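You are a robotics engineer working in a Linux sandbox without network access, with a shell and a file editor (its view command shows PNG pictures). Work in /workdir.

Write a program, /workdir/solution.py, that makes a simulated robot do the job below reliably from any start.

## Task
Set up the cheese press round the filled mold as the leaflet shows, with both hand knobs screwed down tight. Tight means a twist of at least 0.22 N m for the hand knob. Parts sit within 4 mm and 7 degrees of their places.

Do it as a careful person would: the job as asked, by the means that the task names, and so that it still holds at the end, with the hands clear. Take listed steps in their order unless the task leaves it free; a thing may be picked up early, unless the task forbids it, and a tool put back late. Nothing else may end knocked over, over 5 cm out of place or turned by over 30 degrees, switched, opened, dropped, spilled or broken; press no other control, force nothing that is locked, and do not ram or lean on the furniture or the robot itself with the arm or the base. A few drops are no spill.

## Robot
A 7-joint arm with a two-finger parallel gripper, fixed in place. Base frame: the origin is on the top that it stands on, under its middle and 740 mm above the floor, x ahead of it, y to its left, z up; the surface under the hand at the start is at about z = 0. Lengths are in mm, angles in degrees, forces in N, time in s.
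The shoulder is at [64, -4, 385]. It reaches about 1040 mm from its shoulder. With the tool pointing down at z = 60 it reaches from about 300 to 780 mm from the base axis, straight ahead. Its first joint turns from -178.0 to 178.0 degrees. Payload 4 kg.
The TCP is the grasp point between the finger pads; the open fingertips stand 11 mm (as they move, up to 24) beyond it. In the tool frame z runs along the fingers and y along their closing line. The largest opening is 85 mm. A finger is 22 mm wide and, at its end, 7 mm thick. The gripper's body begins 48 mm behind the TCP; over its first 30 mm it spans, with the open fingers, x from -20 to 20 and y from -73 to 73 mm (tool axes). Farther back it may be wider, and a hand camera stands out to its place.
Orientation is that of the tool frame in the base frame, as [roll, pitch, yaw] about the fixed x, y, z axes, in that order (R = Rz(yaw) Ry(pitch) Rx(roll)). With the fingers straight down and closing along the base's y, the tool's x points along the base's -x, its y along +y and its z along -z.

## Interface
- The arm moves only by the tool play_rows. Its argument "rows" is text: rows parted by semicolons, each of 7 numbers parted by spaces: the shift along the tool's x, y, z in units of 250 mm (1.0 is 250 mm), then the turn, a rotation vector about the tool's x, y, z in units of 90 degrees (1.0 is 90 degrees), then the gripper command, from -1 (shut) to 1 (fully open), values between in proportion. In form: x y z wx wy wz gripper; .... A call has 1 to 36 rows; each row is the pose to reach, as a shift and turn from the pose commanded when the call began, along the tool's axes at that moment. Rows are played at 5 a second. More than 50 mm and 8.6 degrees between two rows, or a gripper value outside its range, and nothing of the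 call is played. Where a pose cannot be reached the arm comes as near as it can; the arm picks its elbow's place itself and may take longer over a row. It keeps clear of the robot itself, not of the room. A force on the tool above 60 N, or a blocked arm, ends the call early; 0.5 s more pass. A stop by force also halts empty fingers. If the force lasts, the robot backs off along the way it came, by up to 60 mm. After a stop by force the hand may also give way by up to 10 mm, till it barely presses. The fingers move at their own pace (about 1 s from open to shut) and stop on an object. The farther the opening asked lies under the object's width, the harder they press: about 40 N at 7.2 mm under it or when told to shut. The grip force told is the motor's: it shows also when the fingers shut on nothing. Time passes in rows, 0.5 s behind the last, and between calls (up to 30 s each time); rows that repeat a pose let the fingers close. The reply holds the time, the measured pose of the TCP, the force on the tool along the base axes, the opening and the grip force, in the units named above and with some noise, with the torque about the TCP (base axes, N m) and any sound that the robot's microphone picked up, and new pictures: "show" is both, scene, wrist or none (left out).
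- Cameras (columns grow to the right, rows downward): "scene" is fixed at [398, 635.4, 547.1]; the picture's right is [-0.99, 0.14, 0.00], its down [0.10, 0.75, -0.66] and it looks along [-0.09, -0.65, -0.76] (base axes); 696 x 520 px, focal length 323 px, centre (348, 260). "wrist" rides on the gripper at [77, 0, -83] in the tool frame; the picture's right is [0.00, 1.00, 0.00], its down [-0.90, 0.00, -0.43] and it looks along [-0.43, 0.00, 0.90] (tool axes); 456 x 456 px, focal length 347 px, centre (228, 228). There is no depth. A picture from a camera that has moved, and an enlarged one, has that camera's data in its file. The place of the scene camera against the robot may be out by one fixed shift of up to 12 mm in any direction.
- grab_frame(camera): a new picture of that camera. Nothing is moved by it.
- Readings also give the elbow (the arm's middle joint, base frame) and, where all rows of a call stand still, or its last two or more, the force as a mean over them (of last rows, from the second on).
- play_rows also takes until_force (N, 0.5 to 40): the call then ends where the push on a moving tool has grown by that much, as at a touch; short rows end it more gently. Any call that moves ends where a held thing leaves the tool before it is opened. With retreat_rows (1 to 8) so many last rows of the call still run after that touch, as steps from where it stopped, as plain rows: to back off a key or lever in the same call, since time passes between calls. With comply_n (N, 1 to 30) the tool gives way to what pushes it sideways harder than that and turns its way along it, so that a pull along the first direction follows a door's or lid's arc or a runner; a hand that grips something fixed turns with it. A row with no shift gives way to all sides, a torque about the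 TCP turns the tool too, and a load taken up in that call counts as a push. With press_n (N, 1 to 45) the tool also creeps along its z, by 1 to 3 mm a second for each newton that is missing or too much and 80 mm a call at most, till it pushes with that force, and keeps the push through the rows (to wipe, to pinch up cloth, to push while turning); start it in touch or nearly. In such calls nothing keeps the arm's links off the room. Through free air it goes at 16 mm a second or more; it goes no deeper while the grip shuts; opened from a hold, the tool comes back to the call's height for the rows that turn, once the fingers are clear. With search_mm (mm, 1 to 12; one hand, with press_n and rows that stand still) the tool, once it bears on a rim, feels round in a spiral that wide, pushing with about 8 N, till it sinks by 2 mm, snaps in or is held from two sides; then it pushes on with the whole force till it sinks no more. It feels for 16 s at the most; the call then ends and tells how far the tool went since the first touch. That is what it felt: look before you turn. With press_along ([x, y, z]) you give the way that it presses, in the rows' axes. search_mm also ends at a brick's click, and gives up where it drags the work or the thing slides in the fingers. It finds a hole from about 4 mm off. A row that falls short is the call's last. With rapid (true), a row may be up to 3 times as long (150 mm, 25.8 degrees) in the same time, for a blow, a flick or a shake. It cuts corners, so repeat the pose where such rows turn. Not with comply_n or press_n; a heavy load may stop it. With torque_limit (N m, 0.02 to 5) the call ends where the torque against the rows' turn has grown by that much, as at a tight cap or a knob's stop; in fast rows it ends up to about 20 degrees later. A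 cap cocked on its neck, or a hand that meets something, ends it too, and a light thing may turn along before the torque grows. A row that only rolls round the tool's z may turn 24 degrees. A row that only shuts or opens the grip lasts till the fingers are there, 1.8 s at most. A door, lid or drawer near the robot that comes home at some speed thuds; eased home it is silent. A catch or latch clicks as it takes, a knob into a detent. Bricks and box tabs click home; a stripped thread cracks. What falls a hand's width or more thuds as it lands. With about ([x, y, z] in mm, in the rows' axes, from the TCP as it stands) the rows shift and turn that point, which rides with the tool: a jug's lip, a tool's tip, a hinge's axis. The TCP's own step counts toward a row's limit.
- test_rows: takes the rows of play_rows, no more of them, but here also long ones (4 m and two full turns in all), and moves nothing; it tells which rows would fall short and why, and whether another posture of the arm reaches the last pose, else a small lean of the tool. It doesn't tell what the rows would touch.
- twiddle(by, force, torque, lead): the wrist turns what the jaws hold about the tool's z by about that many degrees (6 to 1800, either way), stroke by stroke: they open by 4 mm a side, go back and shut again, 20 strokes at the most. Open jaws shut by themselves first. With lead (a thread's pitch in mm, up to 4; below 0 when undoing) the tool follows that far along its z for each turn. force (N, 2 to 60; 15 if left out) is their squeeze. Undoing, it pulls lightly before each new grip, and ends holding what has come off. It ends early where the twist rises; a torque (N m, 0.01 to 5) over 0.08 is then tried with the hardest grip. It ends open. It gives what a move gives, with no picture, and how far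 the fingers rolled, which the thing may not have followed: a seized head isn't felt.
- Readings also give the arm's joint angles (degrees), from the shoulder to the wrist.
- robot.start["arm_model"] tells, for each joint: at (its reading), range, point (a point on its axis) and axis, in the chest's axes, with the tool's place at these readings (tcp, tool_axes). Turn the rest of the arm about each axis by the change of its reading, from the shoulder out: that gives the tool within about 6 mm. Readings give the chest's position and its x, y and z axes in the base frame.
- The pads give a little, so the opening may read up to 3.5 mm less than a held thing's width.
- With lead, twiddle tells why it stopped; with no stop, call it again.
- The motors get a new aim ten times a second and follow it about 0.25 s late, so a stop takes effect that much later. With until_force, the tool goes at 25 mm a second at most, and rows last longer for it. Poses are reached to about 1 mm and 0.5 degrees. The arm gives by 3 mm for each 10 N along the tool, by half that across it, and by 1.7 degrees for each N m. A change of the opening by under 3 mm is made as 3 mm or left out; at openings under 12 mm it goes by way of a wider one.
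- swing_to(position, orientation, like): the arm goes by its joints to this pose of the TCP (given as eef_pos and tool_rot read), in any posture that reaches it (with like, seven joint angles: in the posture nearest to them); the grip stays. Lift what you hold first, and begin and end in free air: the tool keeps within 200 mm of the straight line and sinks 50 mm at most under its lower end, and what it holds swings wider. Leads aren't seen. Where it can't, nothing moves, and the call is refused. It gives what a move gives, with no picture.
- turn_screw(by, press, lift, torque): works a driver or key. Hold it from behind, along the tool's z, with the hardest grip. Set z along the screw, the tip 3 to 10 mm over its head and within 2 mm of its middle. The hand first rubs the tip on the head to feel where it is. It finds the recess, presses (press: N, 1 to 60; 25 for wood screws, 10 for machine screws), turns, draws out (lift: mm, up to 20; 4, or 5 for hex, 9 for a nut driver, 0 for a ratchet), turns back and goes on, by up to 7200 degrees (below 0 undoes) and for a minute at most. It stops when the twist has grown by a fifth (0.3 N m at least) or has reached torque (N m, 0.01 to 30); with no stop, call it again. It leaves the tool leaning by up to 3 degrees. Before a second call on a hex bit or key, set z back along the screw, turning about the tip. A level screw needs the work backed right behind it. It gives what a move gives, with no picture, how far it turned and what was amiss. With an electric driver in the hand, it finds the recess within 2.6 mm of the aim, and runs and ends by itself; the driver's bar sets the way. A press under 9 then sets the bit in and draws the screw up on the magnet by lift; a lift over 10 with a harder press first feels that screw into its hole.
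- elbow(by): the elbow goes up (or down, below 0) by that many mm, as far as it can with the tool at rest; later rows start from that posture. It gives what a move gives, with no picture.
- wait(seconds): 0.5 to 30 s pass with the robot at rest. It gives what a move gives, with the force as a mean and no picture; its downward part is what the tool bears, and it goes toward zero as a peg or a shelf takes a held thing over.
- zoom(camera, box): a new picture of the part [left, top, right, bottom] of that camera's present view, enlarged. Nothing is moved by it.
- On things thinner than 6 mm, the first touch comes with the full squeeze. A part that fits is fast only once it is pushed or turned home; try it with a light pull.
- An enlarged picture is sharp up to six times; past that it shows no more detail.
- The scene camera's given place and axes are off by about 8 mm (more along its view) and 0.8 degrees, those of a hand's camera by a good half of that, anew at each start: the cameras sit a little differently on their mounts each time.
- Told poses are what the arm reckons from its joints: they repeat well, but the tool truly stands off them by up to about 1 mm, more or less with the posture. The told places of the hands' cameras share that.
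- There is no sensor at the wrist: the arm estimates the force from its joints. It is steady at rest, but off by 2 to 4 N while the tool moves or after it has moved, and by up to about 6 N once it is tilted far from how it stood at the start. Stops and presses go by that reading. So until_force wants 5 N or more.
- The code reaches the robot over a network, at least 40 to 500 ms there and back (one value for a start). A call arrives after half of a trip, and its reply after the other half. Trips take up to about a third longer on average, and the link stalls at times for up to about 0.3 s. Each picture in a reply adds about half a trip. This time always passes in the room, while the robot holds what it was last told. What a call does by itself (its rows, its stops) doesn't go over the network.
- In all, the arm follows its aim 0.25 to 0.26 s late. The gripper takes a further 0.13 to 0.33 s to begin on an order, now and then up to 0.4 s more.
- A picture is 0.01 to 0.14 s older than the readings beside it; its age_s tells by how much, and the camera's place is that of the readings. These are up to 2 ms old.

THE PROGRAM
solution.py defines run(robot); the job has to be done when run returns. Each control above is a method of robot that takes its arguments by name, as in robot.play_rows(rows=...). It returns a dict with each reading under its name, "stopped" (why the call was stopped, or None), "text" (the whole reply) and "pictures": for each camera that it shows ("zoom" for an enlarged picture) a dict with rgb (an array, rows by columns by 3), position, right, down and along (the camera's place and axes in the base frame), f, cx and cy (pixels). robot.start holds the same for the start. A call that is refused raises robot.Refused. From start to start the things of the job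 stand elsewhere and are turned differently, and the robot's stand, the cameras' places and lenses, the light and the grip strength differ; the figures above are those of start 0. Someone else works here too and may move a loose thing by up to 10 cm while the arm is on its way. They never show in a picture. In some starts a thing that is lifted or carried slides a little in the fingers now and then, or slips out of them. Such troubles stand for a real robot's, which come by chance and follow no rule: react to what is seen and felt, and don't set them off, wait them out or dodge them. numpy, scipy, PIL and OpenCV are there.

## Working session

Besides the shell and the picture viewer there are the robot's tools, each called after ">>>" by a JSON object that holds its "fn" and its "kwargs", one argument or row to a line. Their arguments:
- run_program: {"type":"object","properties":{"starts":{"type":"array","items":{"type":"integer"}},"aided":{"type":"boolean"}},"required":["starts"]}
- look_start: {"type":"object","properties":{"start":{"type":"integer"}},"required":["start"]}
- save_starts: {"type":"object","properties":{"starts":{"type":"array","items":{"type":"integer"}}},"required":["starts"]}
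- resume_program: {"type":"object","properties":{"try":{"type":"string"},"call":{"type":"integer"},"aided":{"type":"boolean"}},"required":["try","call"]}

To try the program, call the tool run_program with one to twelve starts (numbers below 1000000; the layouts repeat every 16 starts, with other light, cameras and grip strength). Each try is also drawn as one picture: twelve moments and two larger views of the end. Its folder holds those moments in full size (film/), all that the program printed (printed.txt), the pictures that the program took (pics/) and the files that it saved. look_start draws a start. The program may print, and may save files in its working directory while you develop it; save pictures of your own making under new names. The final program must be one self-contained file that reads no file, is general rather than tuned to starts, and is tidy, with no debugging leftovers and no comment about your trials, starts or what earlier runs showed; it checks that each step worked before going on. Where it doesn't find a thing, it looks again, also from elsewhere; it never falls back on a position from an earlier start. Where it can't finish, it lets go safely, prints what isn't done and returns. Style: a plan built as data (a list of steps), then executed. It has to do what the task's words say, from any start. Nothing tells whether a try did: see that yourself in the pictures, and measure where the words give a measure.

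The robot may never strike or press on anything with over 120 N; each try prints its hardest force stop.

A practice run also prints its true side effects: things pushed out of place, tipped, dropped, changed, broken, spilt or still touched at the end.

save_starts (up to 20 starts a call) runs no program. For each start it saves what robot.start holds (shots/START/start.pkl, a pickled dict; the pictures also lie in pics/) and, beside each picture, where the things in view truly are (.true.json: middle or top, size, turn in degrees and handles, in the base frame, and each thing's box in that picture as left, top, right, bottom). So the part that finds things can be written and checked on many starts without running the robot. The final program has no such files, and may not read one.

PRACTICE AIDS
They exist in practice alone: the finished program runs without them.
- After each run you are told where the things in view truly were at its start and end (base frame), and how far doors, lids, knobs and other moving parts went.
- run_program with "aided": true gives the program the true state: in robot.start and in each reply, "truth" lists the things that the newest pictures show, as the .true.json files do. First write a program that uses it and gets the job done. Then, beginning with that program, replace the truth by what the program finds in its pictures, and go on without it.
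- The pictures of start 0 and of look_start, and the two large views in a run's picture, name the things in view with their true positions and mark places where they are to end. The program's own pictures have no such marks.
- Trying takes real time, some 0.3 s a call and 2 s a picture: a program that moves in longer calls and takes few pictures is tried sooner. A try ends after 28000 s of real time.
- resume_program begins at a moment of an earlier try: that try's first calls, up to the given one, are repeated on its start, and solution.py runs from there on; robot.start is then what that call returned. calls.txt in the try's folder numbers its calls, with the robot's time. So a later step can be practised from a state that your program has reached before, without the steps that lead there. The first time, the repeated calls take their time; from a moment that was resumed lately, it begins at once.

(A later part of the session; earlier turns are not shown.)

View /tmp/m0.png

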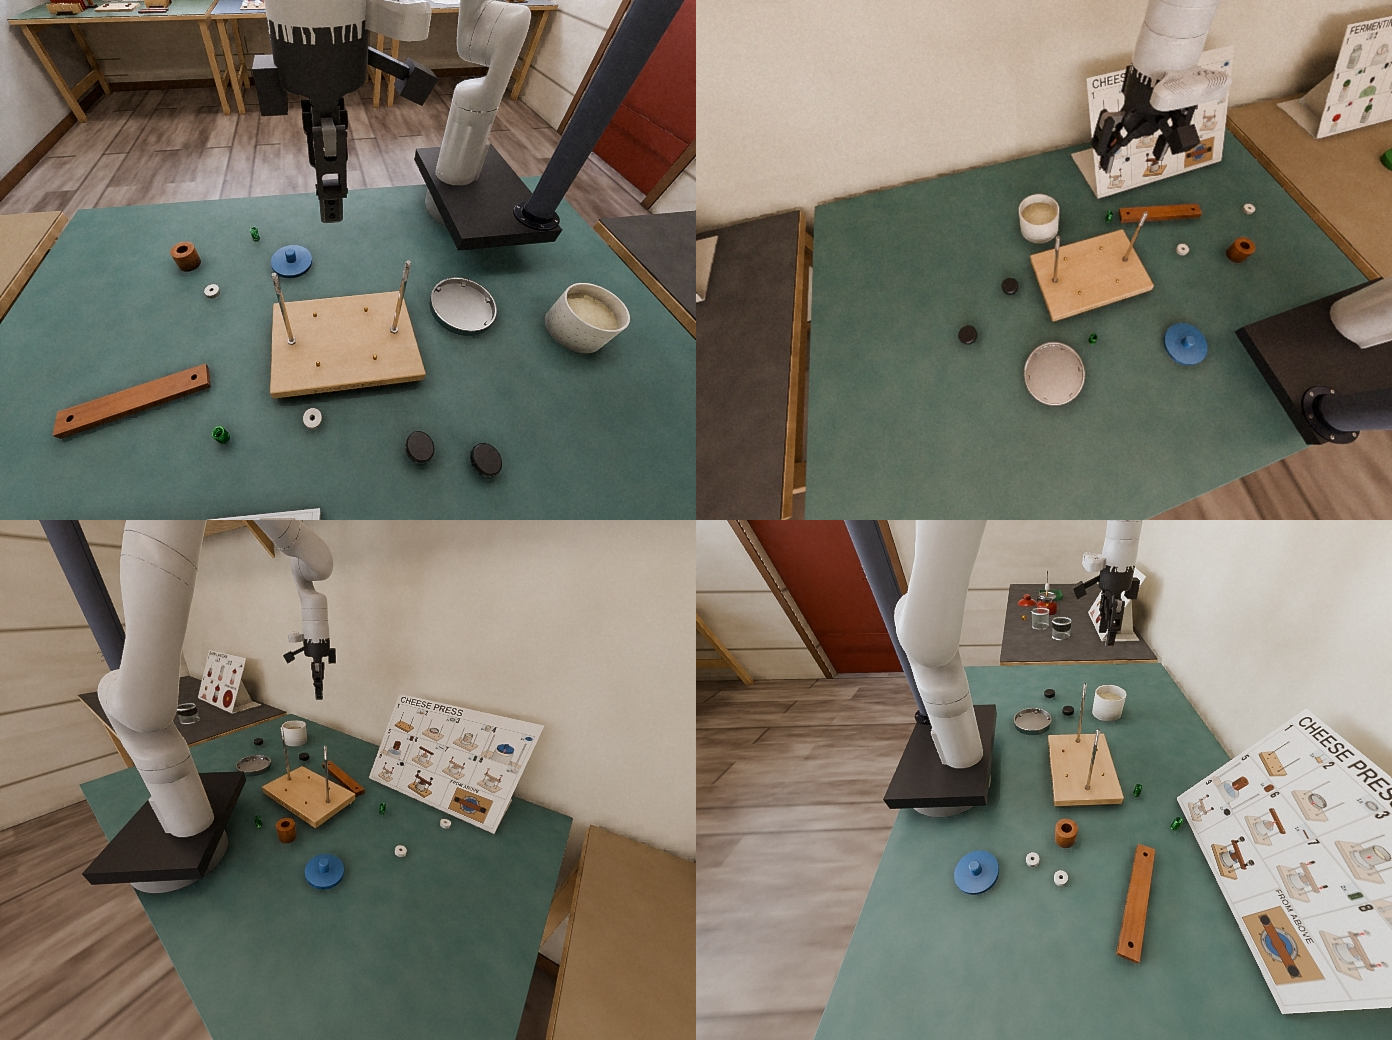

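View /tmp/m1.png

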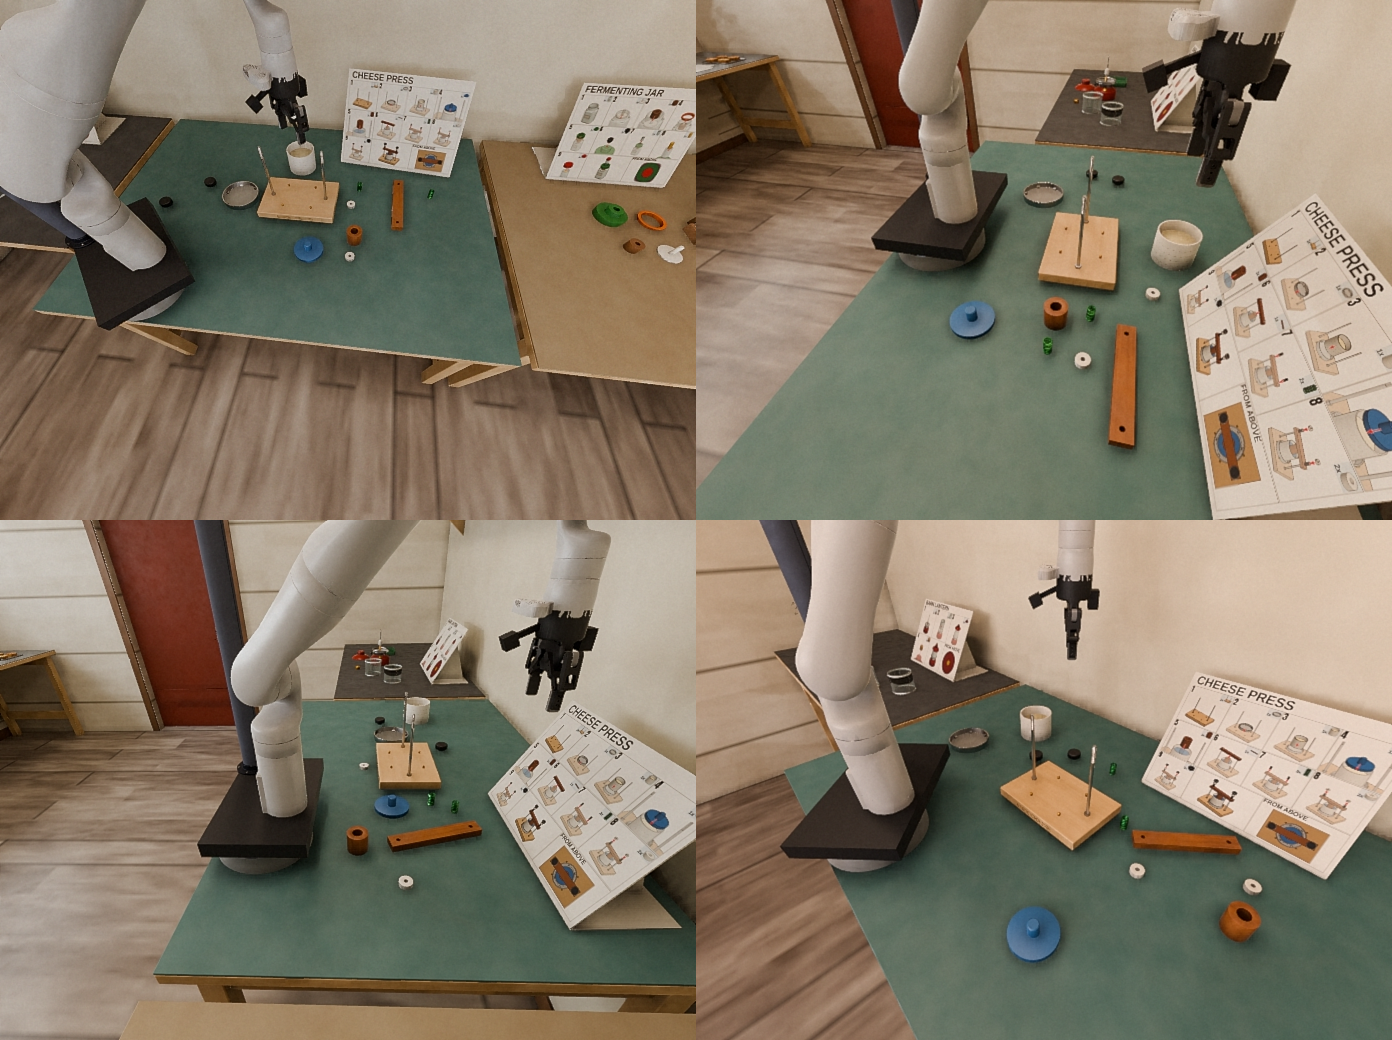

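View /tmp/m2.png

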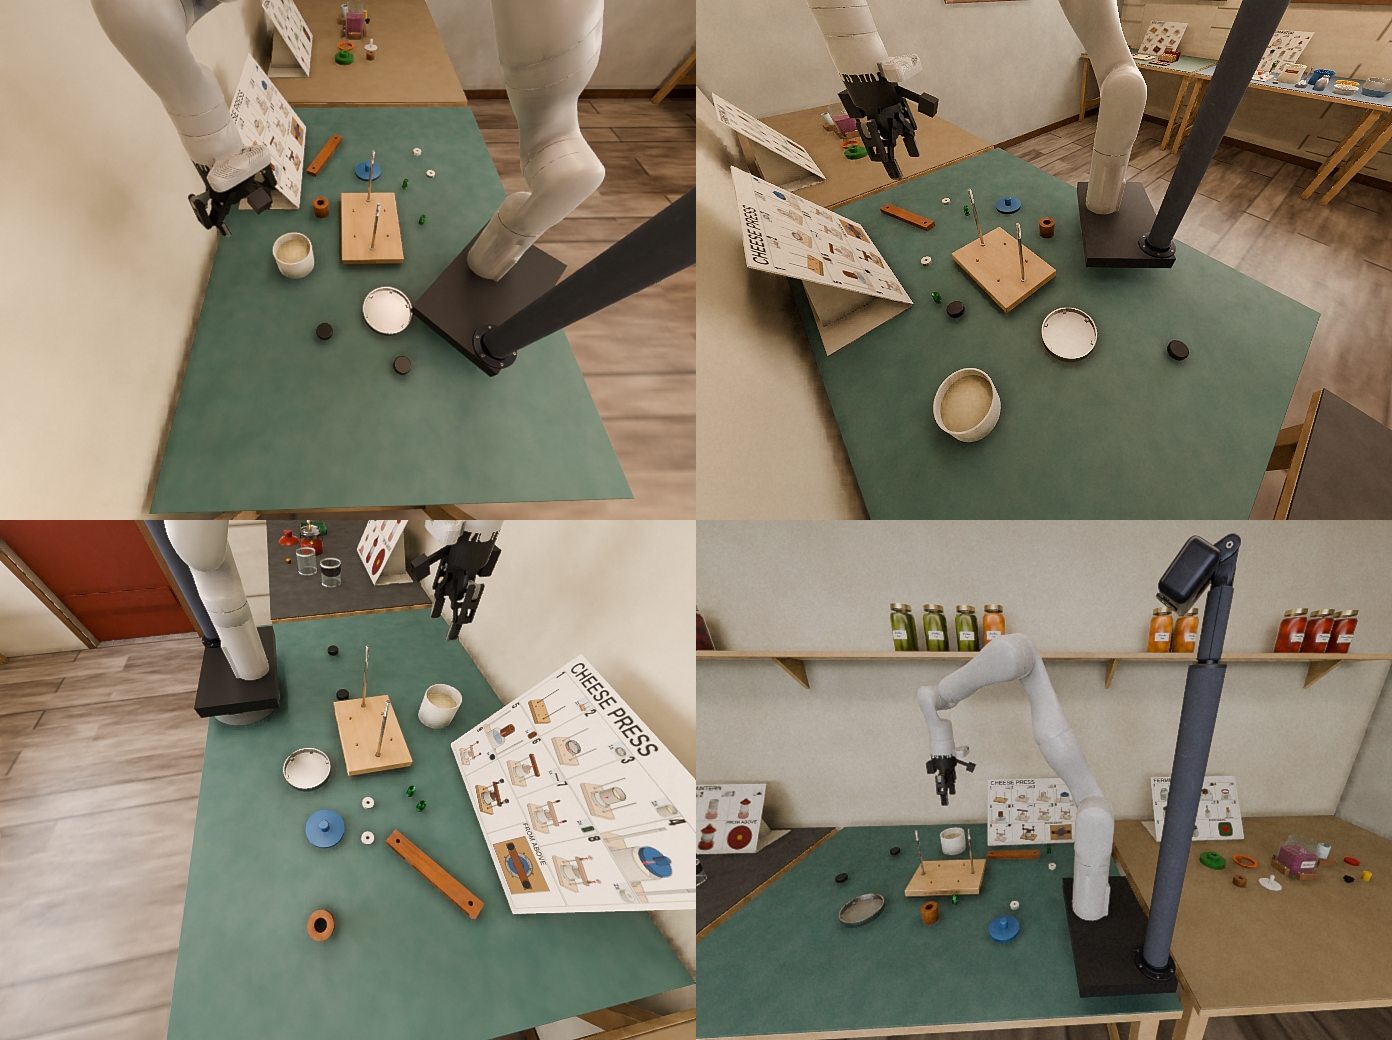

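View /tmp/m3.png

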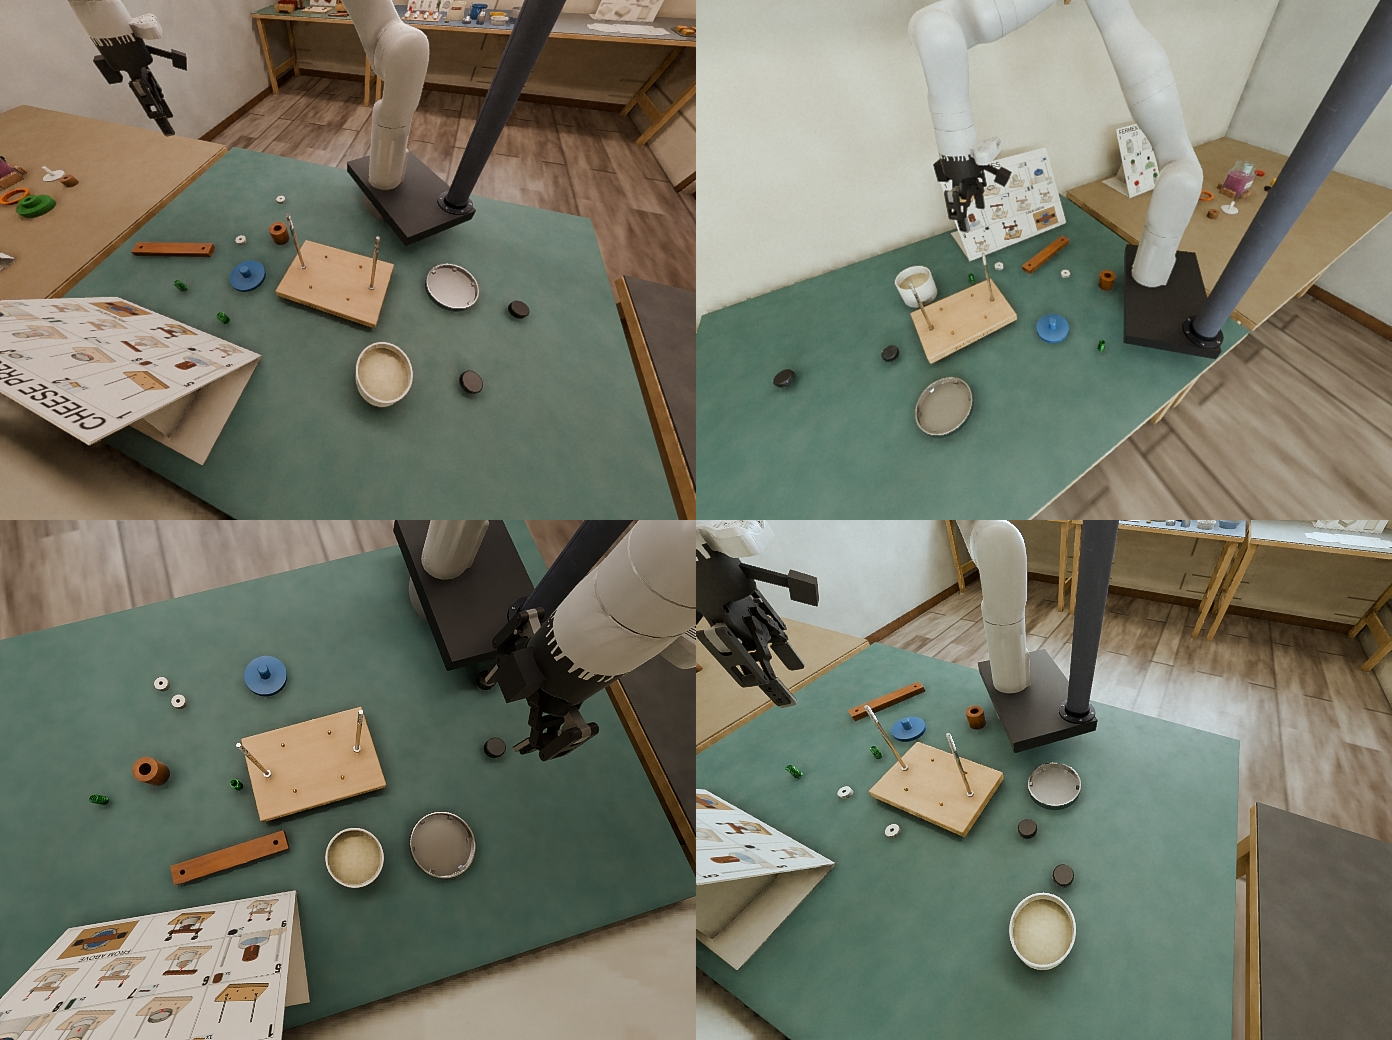

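```bash
ls /workdir
```

```text
pics
shots
start0
```

```bash
cd /workdir; cat > solution.py <<'EOF'
from PIL import Image
def run(robot):
    def z(name, box, cam='scene'):
        r = robot.zoom(camera=cam, box=box)
        p = r['pictures']['zoom']
        print(name, {k: (v if k != 'rgb' else v.shape) for k, v in p.items()}, r['text'])
        Image.fromarray(p['rgb']).save(name + '.png')
    z('leaf', [335, 60, 485, 185])
    z('leafa', [338, 65, 415, 130])
    z('leafb', [400, 70, 480, 135])
    z('leafc', [338, 110, 415, 175])
    z('leafd', [395, 115, 475, 180])
    z('base', [215, 135, 345, 230])
    z('parts', [285, 170, 415, 270])
EOF
```

```text
(no output)
```

>>> {"fn": "run_program", "kwargs": {
  "starts": [4]
}}

```text
start 4: the program ran to its end; ended at 3 s after 7 calls; force stops 0; side effects: none; picture: runs/002_start4/film.png
truly, at the start (base frame, mm): whey pan middle [370.0, 146.0, 10.0], turned 123.0 degrees; filled cheese mold middle [631.0, 149.0, 39.0], turned -176.0 degrees; follower middle [428.0, -190.0, 19.0], turned -95.0 degrees; pusher block middle [563.0, -247.0, 23.0], turned 54.0 degrees; pressure bar middle [775.0, -227.0, 9.0], turned -135.0 degrees; press spring middle [893.0, -271.0, 17.0], turned -103.0 degrees; thrust collar middle [511.0, -291.0, 6.0], turned -38.0 degrees; press spring middle [720.0, -86.0, 17.0], turned 91.0 degrees; thrust collar middle [648.0, -127.0, 6.0], turned 163.0 degrees; hand knob middle [311.0, 272.0, 12.0], turned 97.0 degrees; hand knob middle [151.0, 273.0, 12.0], turned 98.0 degrees; cheese press base middle [518.0, -8.0, 108.0], turned -45.0 degrees
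truly, at the end (base frame, mm): whey pan middle [370.0, 146.0, 10.0], turned 123.0 degrees; filled cheese mold middle [631.0, 149.0, 39.0], turned -176.0 degrees; follower middle [428.0, -190.0, 19.0], turned -95.0 degrees; pusher block middle [563.0, -247.0, 23.0], turned 54.0 degrees; pressure bar middle [775.0, -227.0, 9.0], turned -135.0 degrees; press spring middle [893.0, -271.0, 17.0], turned -103.0 degrees; thrust collar middle [511.0, -291.0, 6.0], turned -38.0 degrees; press spring middle [720.0, -86.0, 17.0], turned 91.0 degrees; thrust collar middle [648.0, -127.0, 6.0], turned 163.0 degrees; hand knob middle [311.0, 272.0, 12.0], turned 97.0 degrees; hand knob middle [151.0, 273.0, 12.0], turned 98.0 degrees; cheese press base middle [518.0, -8.0, 108.0], turned -45.0 degrees
leaf {'position': array([ 227.3, -640.7,  705. ]), 'right': array([ 0.7844, -0.6202,  0.    ]), 'down': array([-0.5268, -0.6662, -0.5279]), 'along': array([ 0.3274,  0.4141, -0.8493]), 'f': 1107.3, 'cx': 90.1, 'cy': 832.0, 'age_s': 0.104, 'rgb': (520, 696, 3)} 4.16 times; it has an f, cx and cy of its own
leafa {'position': array([ 227.3, -640.7,  705. ]), 'right': array([ 0.7844, -0.6202,  0.    ]), 'down': array([-0.5268, -0.6662, -0.5279]), 'along': array([ 0.3274,  0.4141, -0.8493]), 'f': 2129.4, 'cx': 120.0, 'cy': 1560.0, 'age_s': 0.083, 'rgb': (520, 696, 3)} 8.00 times; it has an f, cx and cy of its own
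leafb {'position': array([ 227.3, -640.7,  705. ]), 'right': array([ 0.7844, -0.6202,  0.    ]), 'down': array([-0.5268, -0.6662, -0.5279]), 'along': array([ 0.3274,  0.4141, -0.8493]), 'f': 2129.4, 'cx': -388.0, 'cy': 1520.0, 'age_s': 0.052, 'rgb': (520, 696, 3)} 8.00 times; it has an f, cx and cy of its own
leafc {'position': array([ 227.3, -640.7,  705. ]), 'right': array([ 0.7844, -0.6202,  0.    ]), 'down': array([-0.5268, -0.6662, -0.5279]), 'along': array([ 0.3274,  0.4141, -0.8493]), 'f': 2129.4, 'cx': 120.0, 'cy': 1200.0, 'age_s': 0.097, 'rgb': (520, 696, 3)} 8.00 times; it has an f, cx and cy of its own
leafd {'position': array([ 227.3, -640.7,  705. ]), 'right': array([ 0.7844, -0.6202,  0.    ]), 'down': array([-0.5268, -0.6662, -0.5279]), 'along': array([ 0.3274,  0.4141, -0.8493]), 'f': 2129.4, 'cx': -348.0, 'cy': 1160.0, 'age_s': 0.046, 'rgb': (520, 696, 3)} 8.00 times; it has an f, cx and cy of its own
base {'position': array([ 227.3, -640.7,  705. ]), 'right': array([ 0.7844, -0.6202,  0.    ]), 'down': array([-0.5268, -0.6662, -0.5279]), 'along': array([ 0.3274,  0.4141, -0.8493]), 'f': 1425.1, 'cx': 712.1, 'cy': 674.9, 'age_s': 0.071, 'rgb': (520, 696, 3)} 5.35 times; it has an f, cx and cy of its own
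parts {'position': array([ 227.3, -640.7,  705. ]), 'right': array([ 0.7844, -0.6202,  0.    ]), 'down': array([-0.5268, -0.6662, -0.5279]), 'along': array([ 0.3274,  0.4141, -0.8493]), 'f': 1384.1, 'cx': 337.6, 'cy': 468.0, 'age_s': 0.06, 'rgb': (520, 696, 3)} 5.20 times; it has an f, cx and cy of its own
```

```bash
cd /workdir; ls -R runs | head -60; cd runs/002_start4; python3 -c "
from PIL import Image
import glob
def f(n): return glob.glob('**/'+n+'.png',recursive=True)[0]
im=Image.new('RGB',(1392,1040))
for i,n in enumerate(['leafa','leafb','leafc','leafd']): im.paste(Image.open(f(n)),((i%2)*696,(i//2)*520))
im.save('/tmp/a.png')
im=Image.new('RGB',(1392,520))
for i,n in enumerate(['base','parts']): im.paste(Image.open(f(n)),((i%2)*696,(i//2)*520))
im.save('/tmp/b.png')
"
```

```text
runs:
002_start4

runs/002_start4:
base.png
calls.txt
film
film.png
leaf.png
leafa.png
leafb.png
leafc.png
leafd.png
parts.png
pics
printed.txt
solution.py

runs/002_start4/film:
00_0s.png
01_0s.png
02_0s.png
03_0s.png
04_0s.png
05_0s.png
06_3s.png
07_3s.png
08_3s.png
09_3s.png
10_3s.png
11_3s.png

runs/002_start4/pics:
000_scene.json
000_scene.png
000_wrist.json
000_wrist.png
001_zoom.json
001_zoom.png
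002_zoom.json
002_zoom.png
003_zoom.json
003_zoom.png
004_zoom.json
004_zoom.png
005_zoom.json
005_zoom.png
006_zoom.json
006_zoom.png
007_zoom.json
007_zoom.png
```

View /tmp/a.png

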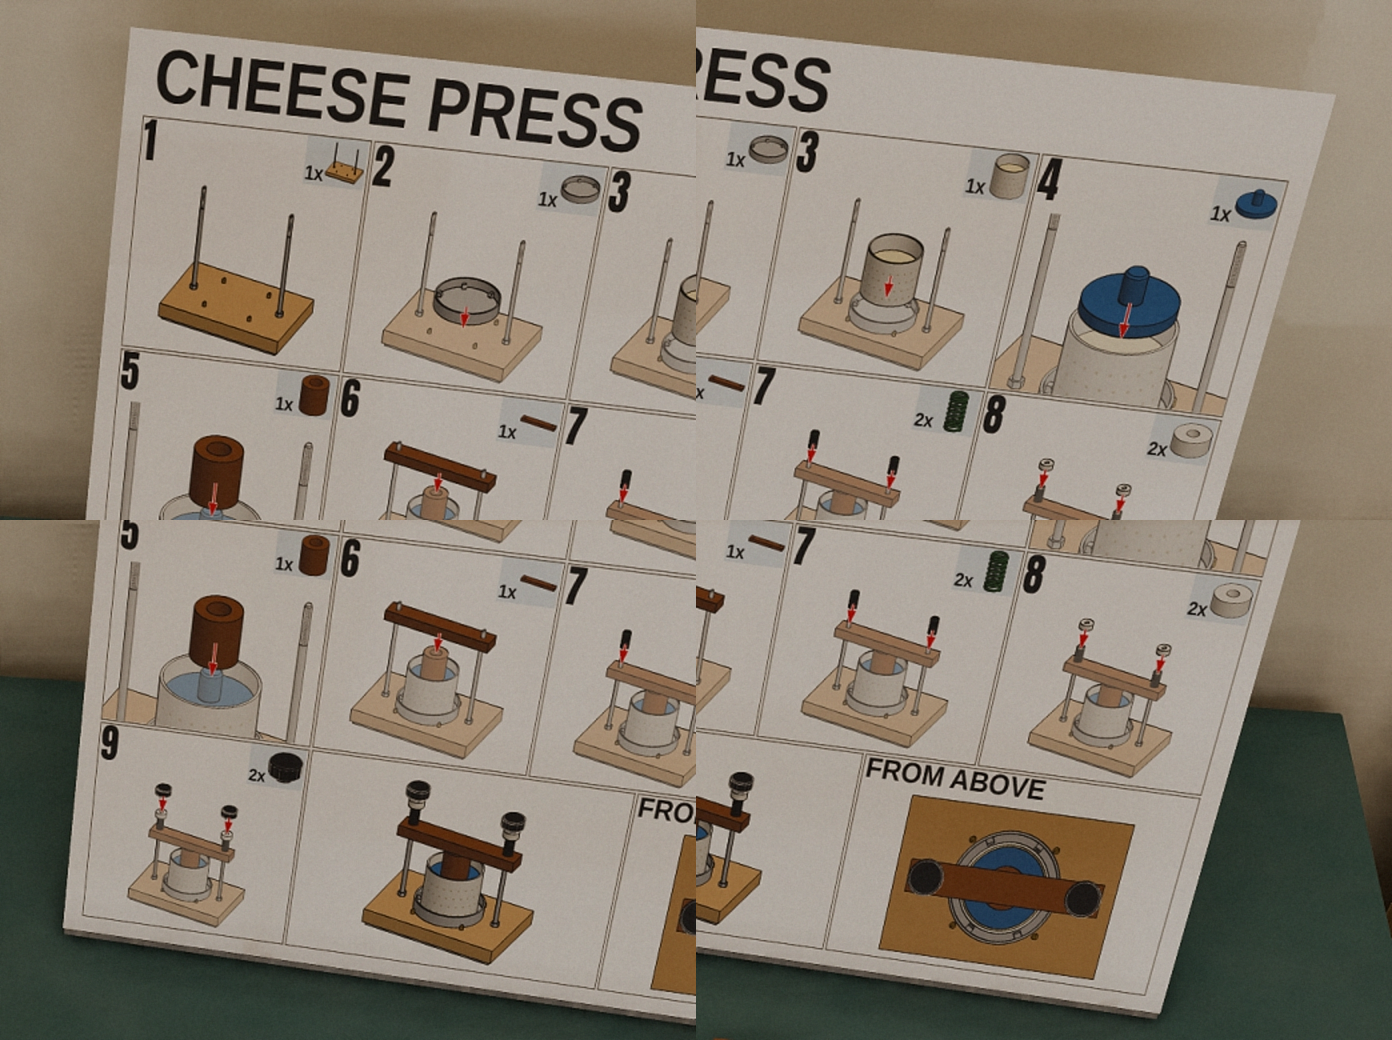

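View /tmp/b.png

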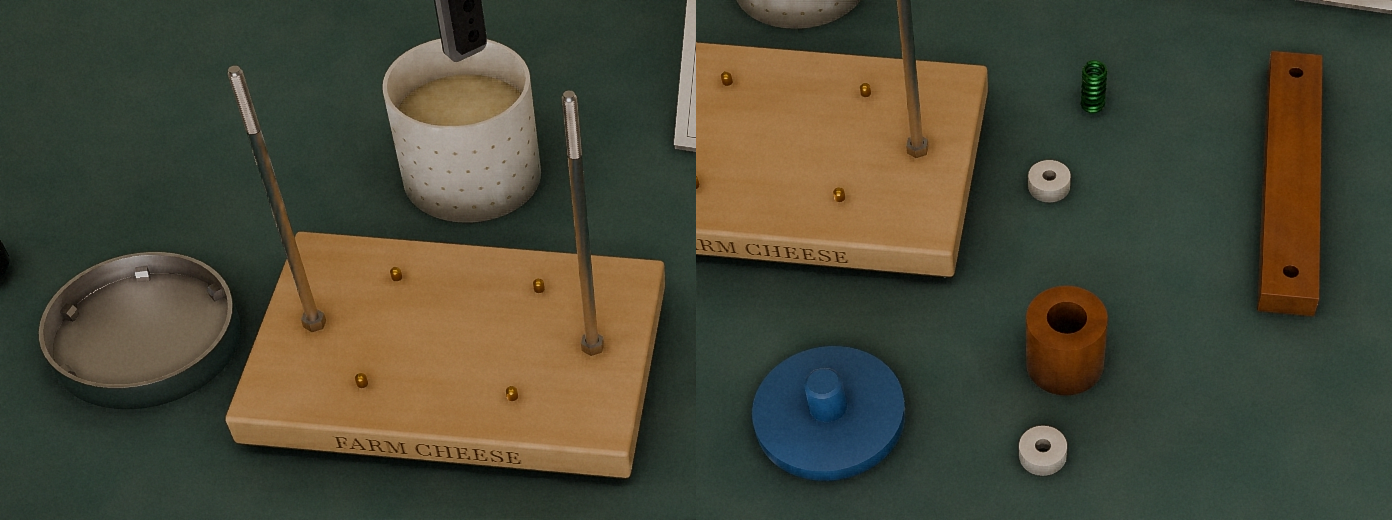

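>>> {"fn": "look_start", "kwargs": {
  "start": 4
}}

```text
time: 0.0
eef_pos: [534.5, -9.0, 262.8]
tool_rot: [-180.0, 0.1, 179.9]
contact_force: [0.0, 0.0, 0.0]
ft_torque: [0.0, 0.0, 0.0]
gripper_width: 85.2
finger_force: 0.2
joint angles: [-37.5, 48.4, -66.5, 92.0, 46.4, 71.2, 142.1]
elbow: [301.1, -196.0, 669.0]
chest position: [0.2, -0.1, 384.8]
chest axes: [[1.0, 0.0, 0.0], [0.0, 1.0, 0.0], [0.0, 0.0, 1.0]]
pictures: runs/003_start4/pics/000_scene.png, runs/003_start4/pics/000_wrist.png
```

View /workdir/runs/002_start4/film.png

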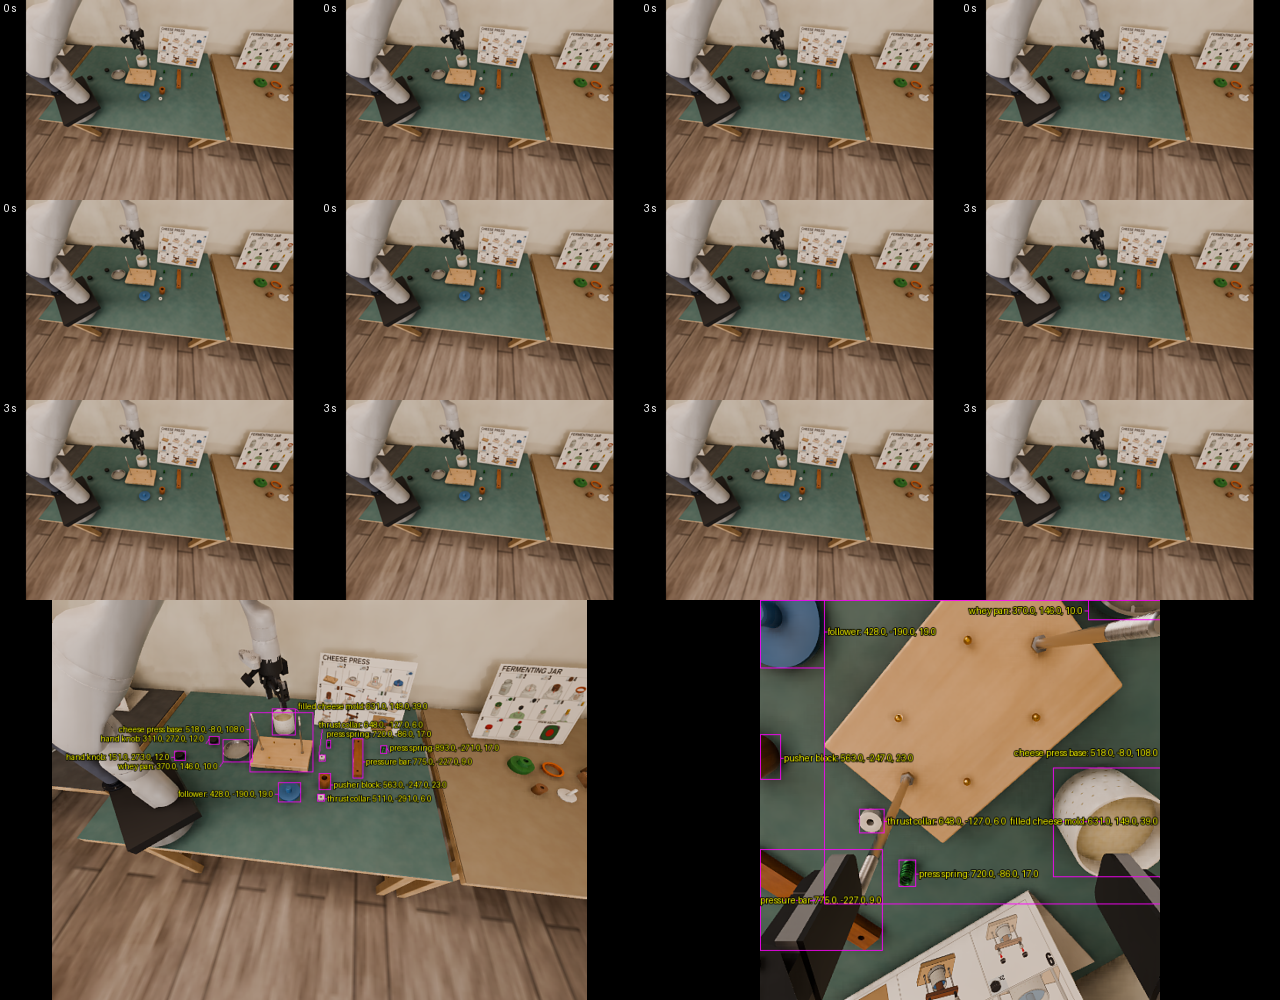

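```bash
cd /workdir; python3 -c "
from PIL import Image
im=Image.new('RGB',(456*4,456*2))
for i in range(8): im.paste(Image.open(f'shots/{i*2+1}/pics/000_wrist.png'),((i%4)*456,(i//4)*456))
im.save('/tmp/a.png')
"; cat runs/002_start4/calls.txt
```

```text
1 0.1 s zoom
2 0.6 s zoom
3 1.1 s zoom
4 1.6 s zoom
5 2.1 s zoom
6 2.6 s zoom
7 3.1 s zoom
```

View /tmp/a.png

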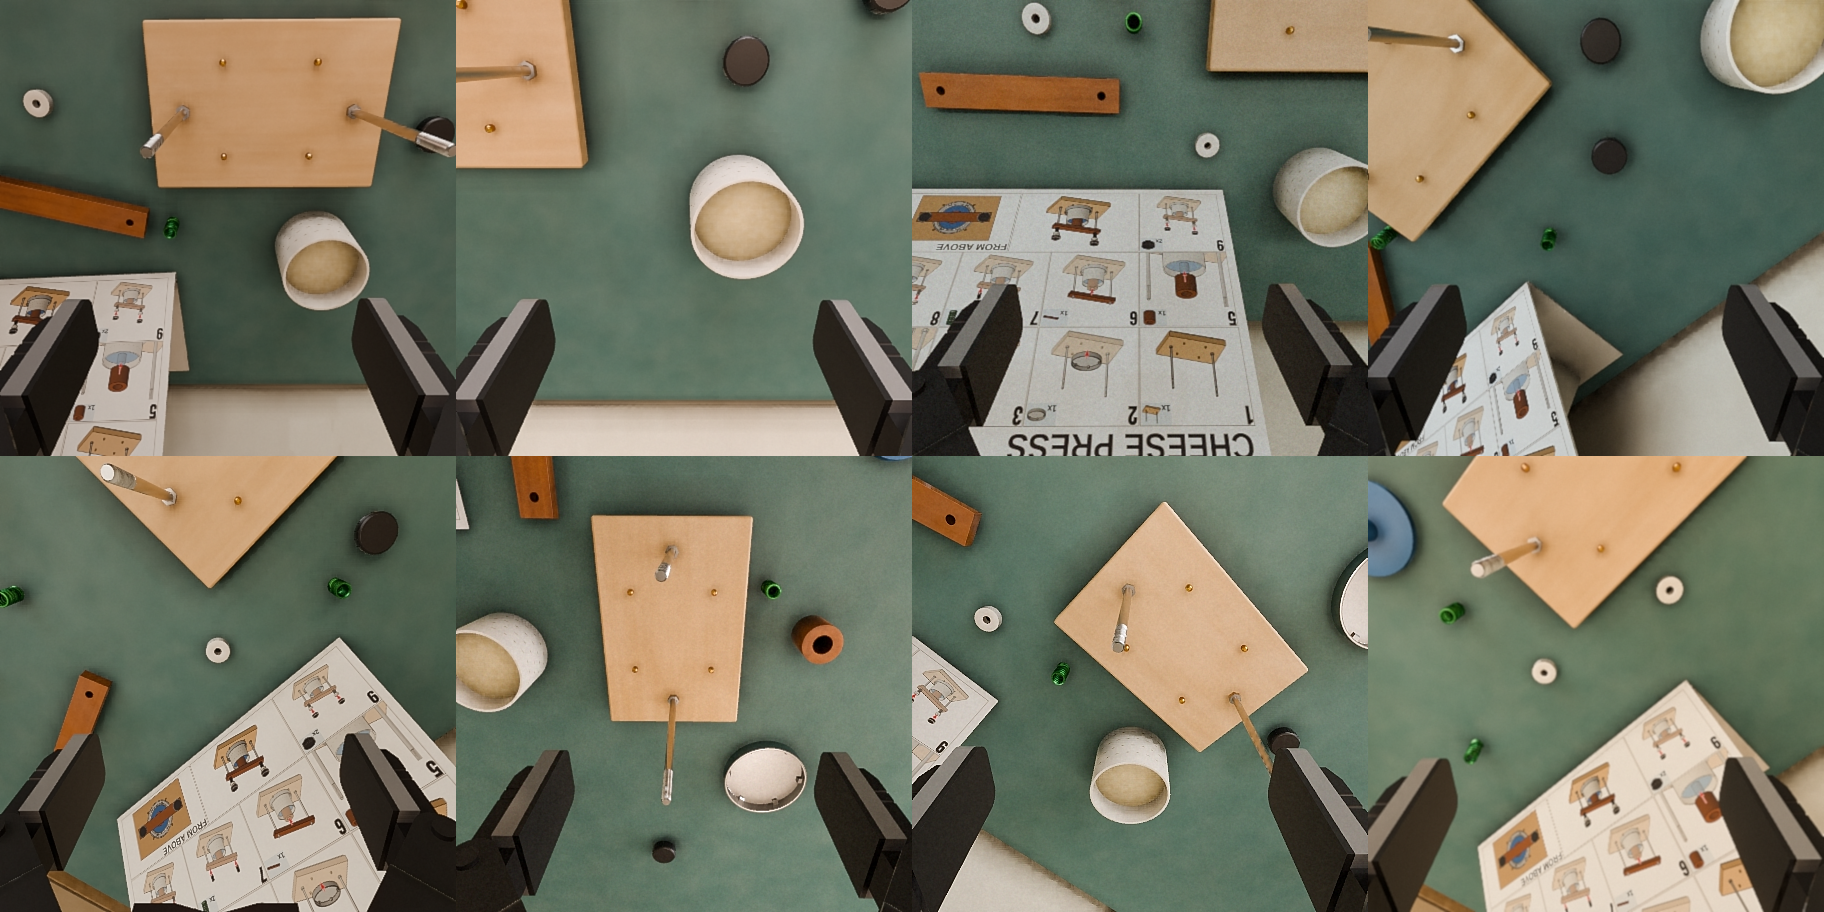

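```bash
mkdir -p /workdir/dev; cd /workdir/dev; cat > explib.py <<'EOF'
import pickle
import numpy as np
from scipy.spatial.transform import Rotation as Rot, Slerp
from PIL import Image
np.set_printoptions(precision=2, suppress=True, linewidth=160)
def down(az, tilt=0.0):
    """camera side towards azimuth az; tilt>0 leans the body towards the camera side"""
    return (Rot.from_euler('z', az, degrees=True) * Rot.from_euler('y', tilt, degrees=True) * Rot.from_euler('x', 180, degrees=True)).as_matrix()
class Arm:
    def __init__(s, robot):
        s.robot = robot; s.log = []; s.g = 85.0; s.take(robot.start); s.shots = []
    def take(s, r, say=None):
        s.r = r
        s.p = np.array(r['eef_pos'], float); s.R = Rot.from_euler('xyz', r['tool_rot'], degrees=True).as_matrix()
        s.q = np.array(r['joint angles'])
        if say is not None:
            print(say, 't', r['time'], 'p', s.p, 'rot', r['tool_rot'], 'F', r['contact_force'], 'T', r['ft_torque'], 'w', r['gripper_width'], 'ff', r['finger_force'], 'q', r['joint angles'], 'stop', r['stopped'])
            extra = [l for l in r['text'].split('\n') if l.split(':')[0] not in ('time','eef_pos','tool_rot','contact_force','ft_torque','gripper_width','finger_force','joint angles','elbow','chest position','chest axes')]
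            if extra: print('    ', extra)
        return r
    def row(s, p, R):
        d = s.R.T @ (p - s.p) / 250; w = Rot.from_matrix(s.R.T @ R).as_rotvec(degrees=True) / 90
        return ' '.join('%.5f' % v for v in [*d, *w, s.g / 42.5 - 1])
    def go(s, p, R=None, step=40, hold=1, say=None, **kw):
        p = np.array(p, float); R = s.R if R is None else R
        w = Rot.from_matrix(s.R.T @ R).as_rotvec(degrees=True)
        n = int(max(1, np.ceil(np.linalg.norm(p - s.p) / step), np.ceil(np.linalg.norm(w) / 8)))
        poses = [(s.p + (p - s.p) * k / n, s.R @ Rot.from_rotvec(w * k / n, degrees=True).as_matrix()) for k in range(1, n + 1)] + [(p, R)] * hold
        while poses:
            part, poses = poses[:36], poses[36:]
            r = s.take(s.robot.play_rows(rows='; '.join(s.row(*x) for x in part), **kw), say)
            if r['stopped']:
                if say is None: print('stopped', r['stopped'])
                break
        return r
    def grip(s, w, say=None):
        s.g = w
        return s.take(s.robot.play_rows(rows='; '.join([s.row(s.p, s.R)] * 3)), say)
    def shot(s, name, box=None, cam='wrist'):
        if box is None:
            r = s.robot.grab_frame(camera=cam); pic = r['pictures'][cam]
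        else:
            r = s.robot.zoom(camera=cam, box=[int(b) for b in box]); pic = r['pictures']['zoom']
        pic = dict(pic); pic['name'] = name; pic['p'] = s.p; pic['R'] = s.R; pic['q'] = s.q; pic['w'] = s.r['gripper_width']
        s.shots.append(pic); Image.fromarray(pic['rgb']).save('x_' + name + '.png')
        pickle.dump(s.shots, open('shots.pkl', 'wb'))
        return pic
CAM = np.array([77.4, 0, -83.2]); LOOK = np.array([-0.4295, 0, 0.9031])
def viewpose(t, d, az, tilt=0.0):
    R = down(az, tilt)
    return np.array(t, float) - R @ (CAM + LOOK * d), R
EOF
cat > e1.py <<'EOF'
def run(robot):
    a = Arm(robot)
    B = np.array([518, -8, 22.])
    a.go([500, 0, 330], down(180), say='up')
    k = 0
    for az, tilt, d in [(180, 0, 430), (180, -25, 430), (135, -10, 430), (225, 0, 430), (255, -15, 430), (315, -10, 430), (20, -20, 430)]:
        p, R = viewpose(B, d, az, tilt)
        a.go(p, R, say='view%d' % k); a.shot('base%d' % k); a.shot('basez%d' % k, [100, 100, 356, 356]); k += 1
    a.go([500, 0, 330], down(270)); a.go([500, 0, 330], down(180), say='back')
    a.shot('grip', [230, 20, 340, 150], 'scene')
    for name, t, d in [('pan', [370, 146, 10], 260), ('mold', [631, 149, 60], 260), ('foll', [428, -190, 15], 230), ('push', [563, -247, 30], 220), ('collar', [511, -291, 8], 220), ('spring', [720, -86, 20], 380), ('knob', [311, 272, 12], 220)]:
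        az = np.degrees(np.arctan2(t[1], t[0] - 60)) + 180
        p, R = viewpose(t, d, az, -10)
        a.go([a.p[0], a.p[1], 320]); a.go([p[0], p[1], 320], R); a.go(p, R, say=name)
        a.shot(name)
        h = {'pan': 110, 'mold': 110, 'foll': 90, 'push': 70, 'collar': 40, 'spring': 38, 'knob': 50}[name]
        a.shot(name + 'z', [228 - h, 228 - h, 228 + h, 228 + h])
    a.go([a.p[0], a.p[1], 320], say='end')
EOF
cat explib.py e1.py > ../solution.py
```

```text
(no output)
```

>>> {"fn": "run_program", "kwargs": {
  "starts": [4]
}}

```text
start 4: the program ran to its end; ended at 70 s after 61 calls; force stops 0; side effects: none; picture: runs/004_start4/film.png
truly, at the start (base frame, mm): whey pan middle [370.0, 146.0, 10.0], turned 123.0 degrees; filled cheese mold middle [631.0, 149.0, 39.0], turned -176.0 degrees; follower middle [428.0, -190.0, 19.0], turned -95.0 degrees; pusher block middle [563.0, -247.0, 23.0], turned 54.0 degrees; pressure bar middle [775.0, -227.0, 9.0], turned -135.0 degrees; press spring middle [893.0, -271.0, 17.0], turned -103.0 degrees; thrust collar middle [511.0, -291.0, 6.0], turned -38.0 degrees; press spring middle [720.0, -86.0, 17.0], turned 91.0 degrees; thrust collar middle [648.0, -127.0, 6.0], turned 163.0 degrees; hand knob middle [311.0, 272.0, 12.0], turned 97.0 degrees; hand knob middle [151.0, 273.0, 12.0], turned 98.0 degrees; cheese press base middle [518.0, -8.0, 108.0], turned -45.0 degrees
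truly, at the end (base frame, mm): whey pan middle [370.0, 146.0, 10.0], turned 123.0 degrees; filled cheese mold middle [631.0, 149.0, 39.0], turned -176.0 degrees; follower middle [428.0, -190.0, 19.0], turned -95.0 degrees; pusher block middle [563.0, -247.0, 23.0], turned 54.0 degrees; pressure bar middle [775.0, -227.0, 9.0], turned -135.0 degrees; press spring middle [893.0, -271.0, 17.0], turned -103.0 degrees; thrust collar middle [511.0, -291.0, 6.0], turned -38.0 degrees; press spring middle [720.0, -86.0, 17.0], turned 91.0 degrees; thrust collar middle [648.0, -127.0, 6.0], turned 163.0 degrees; hand knob middle [311.0, 272.0, 12.0], turned 97.0 degrees; hand knob middle [151.0, 273.0, 12.0], turned 98.0 degrees
124.6] F [0.0, 0.2, 0.3] T [-0.11, -0.38, 0.0] w 85.2 ff 0.1 q [-44.5, 72.7, -115.8, 96.5, 68.8, 117.3, 175.4] stop None
     ['out of reach, approached as far as the arm can: row 1 (row 1: joint 6, 7 at its end (1 is at the shoulder); short by 4.0 mm and 7.0 degrees)', "joints allow a turn about the tool's z of: [360.0, 0.0]"]
back t 22.2 p [500.3   0.4 330.3] rot [179.7, -0.2, 180.0] F [0.1, 0.9, 0.0] T [-0.22, -0.09, -0.04] w 85.2 ff 0.0 q [-42.8, 58.7, -96.6, 91.9, 58.0, 94.5, 127.6] stop None
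     ["joints allow a turn about the tool's z of: [350.0, -60.0]"]
pan t 27.4 p [363.7 143.6 164.7] rot [-180.0, -10.0, -154.7] F [0.5, 1.1, 1.3] T [-0.15, -0.12, 0.0] w 85.2 ff 0.0 q [-19.4, 69.6, -84.0, 114.6, 64.2, 80.4, 115.0] stop None
     ["joints allow a turn about the tool's z of: [360.0, -70.0]"]
mold t 33.8 p [622.9 147.2 214.9] rot [179.9, -10.1, -165.5] F [0.5, 1.5, -0.4] T [-0.33, -0.1, 0.12] w 85.2 ff 0.1 q [-7.7, 72.9, -77.3, 54.7, 63.5, 98.5, 149.1] stop None
     ["joints allow a turn about the tool's z of: [360.0, -30.0]"]
foll t 41.0 p [ 429. -189.  141.] rot [179.8, -10.1, 152.9] F [-0.2, 1.3, 0.2] T [-0.41, -0.4, 0.09] w 85.2 ff 0.2 q [-65.9, 71.9, -77.2, 99.8, 65.1, 80.5, 125.0] stop None
     ["joints allow a turn about the tool's z of: [360.0, -50.0]"]
push t 47.4 p [ 566.1 -249.5  146.5] rot [-179.9, -9.9, 153.8] F [0.8, 1.0, 1.0] T [-0.23, -0.23, -0.13] w 85.2 ff 0.1 q [-51.6, 77.2, -75.4, 63.9, 66.3, 91.1, 144.5] stop None
     ["joints allow a turn about the tool's z of: [360.0, -30.0]"]
collar t 53.3 p [ 514.1 -292.5  124.8] rot [-179.9, -9.9, 147.2] F [1.2, 0.6, 0.7] T [-0.06, -0.12, 0.1] w 85.2 ff 0.0 q [-60.8, 77.9, -74.7, 71.2, 67.1, 87.5, 140.6] stop None
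     ["joints allow a turn about the tool's z of: [360.0, -30.0]"]
spring t 59.6 p [681.7 -81.9 291.5] rot [179.7, -9.8, 172.9] F [0.0, 0.5, -1.4] T [-0.18, -0.37, 0.04] w 85.2 ff 0.1 q [-18.8, 70.0, -73.6, 27.7, 63.3, 109.7, 163.9] stop None
     ["joints allow a turn about the tool's z of: [350.0, -10.0]"]
knob t 67.2 p [313.7 274.4 128.5] rot [180.0, -10.2, -132.8] F [1.4, 2.0, 0.4] T [-0.3, 0.01, 0.08] w 85.2 ff 0.1 q [6.3, 70.7, -75.6, 108.3, 65.9, 75.9, 120.2] stop None
     ["joints allow a turn about the tool's z of: [360.0, -60.0]"]
end t 70.0 p [313.2 273.9 320.3] rot [179.9, -10.1, -132.8] F [0.0, -0.3, -0.4] T [-0.08, -0.23, 0.08] w 85.2 ff 0.0 q [2.5, 54.6, -91.2, 96.1, 46.7, 93.7, 128.9] stop None
     ["joints allow a turn about the tool's z of: [360.0, -60.0]"]
```

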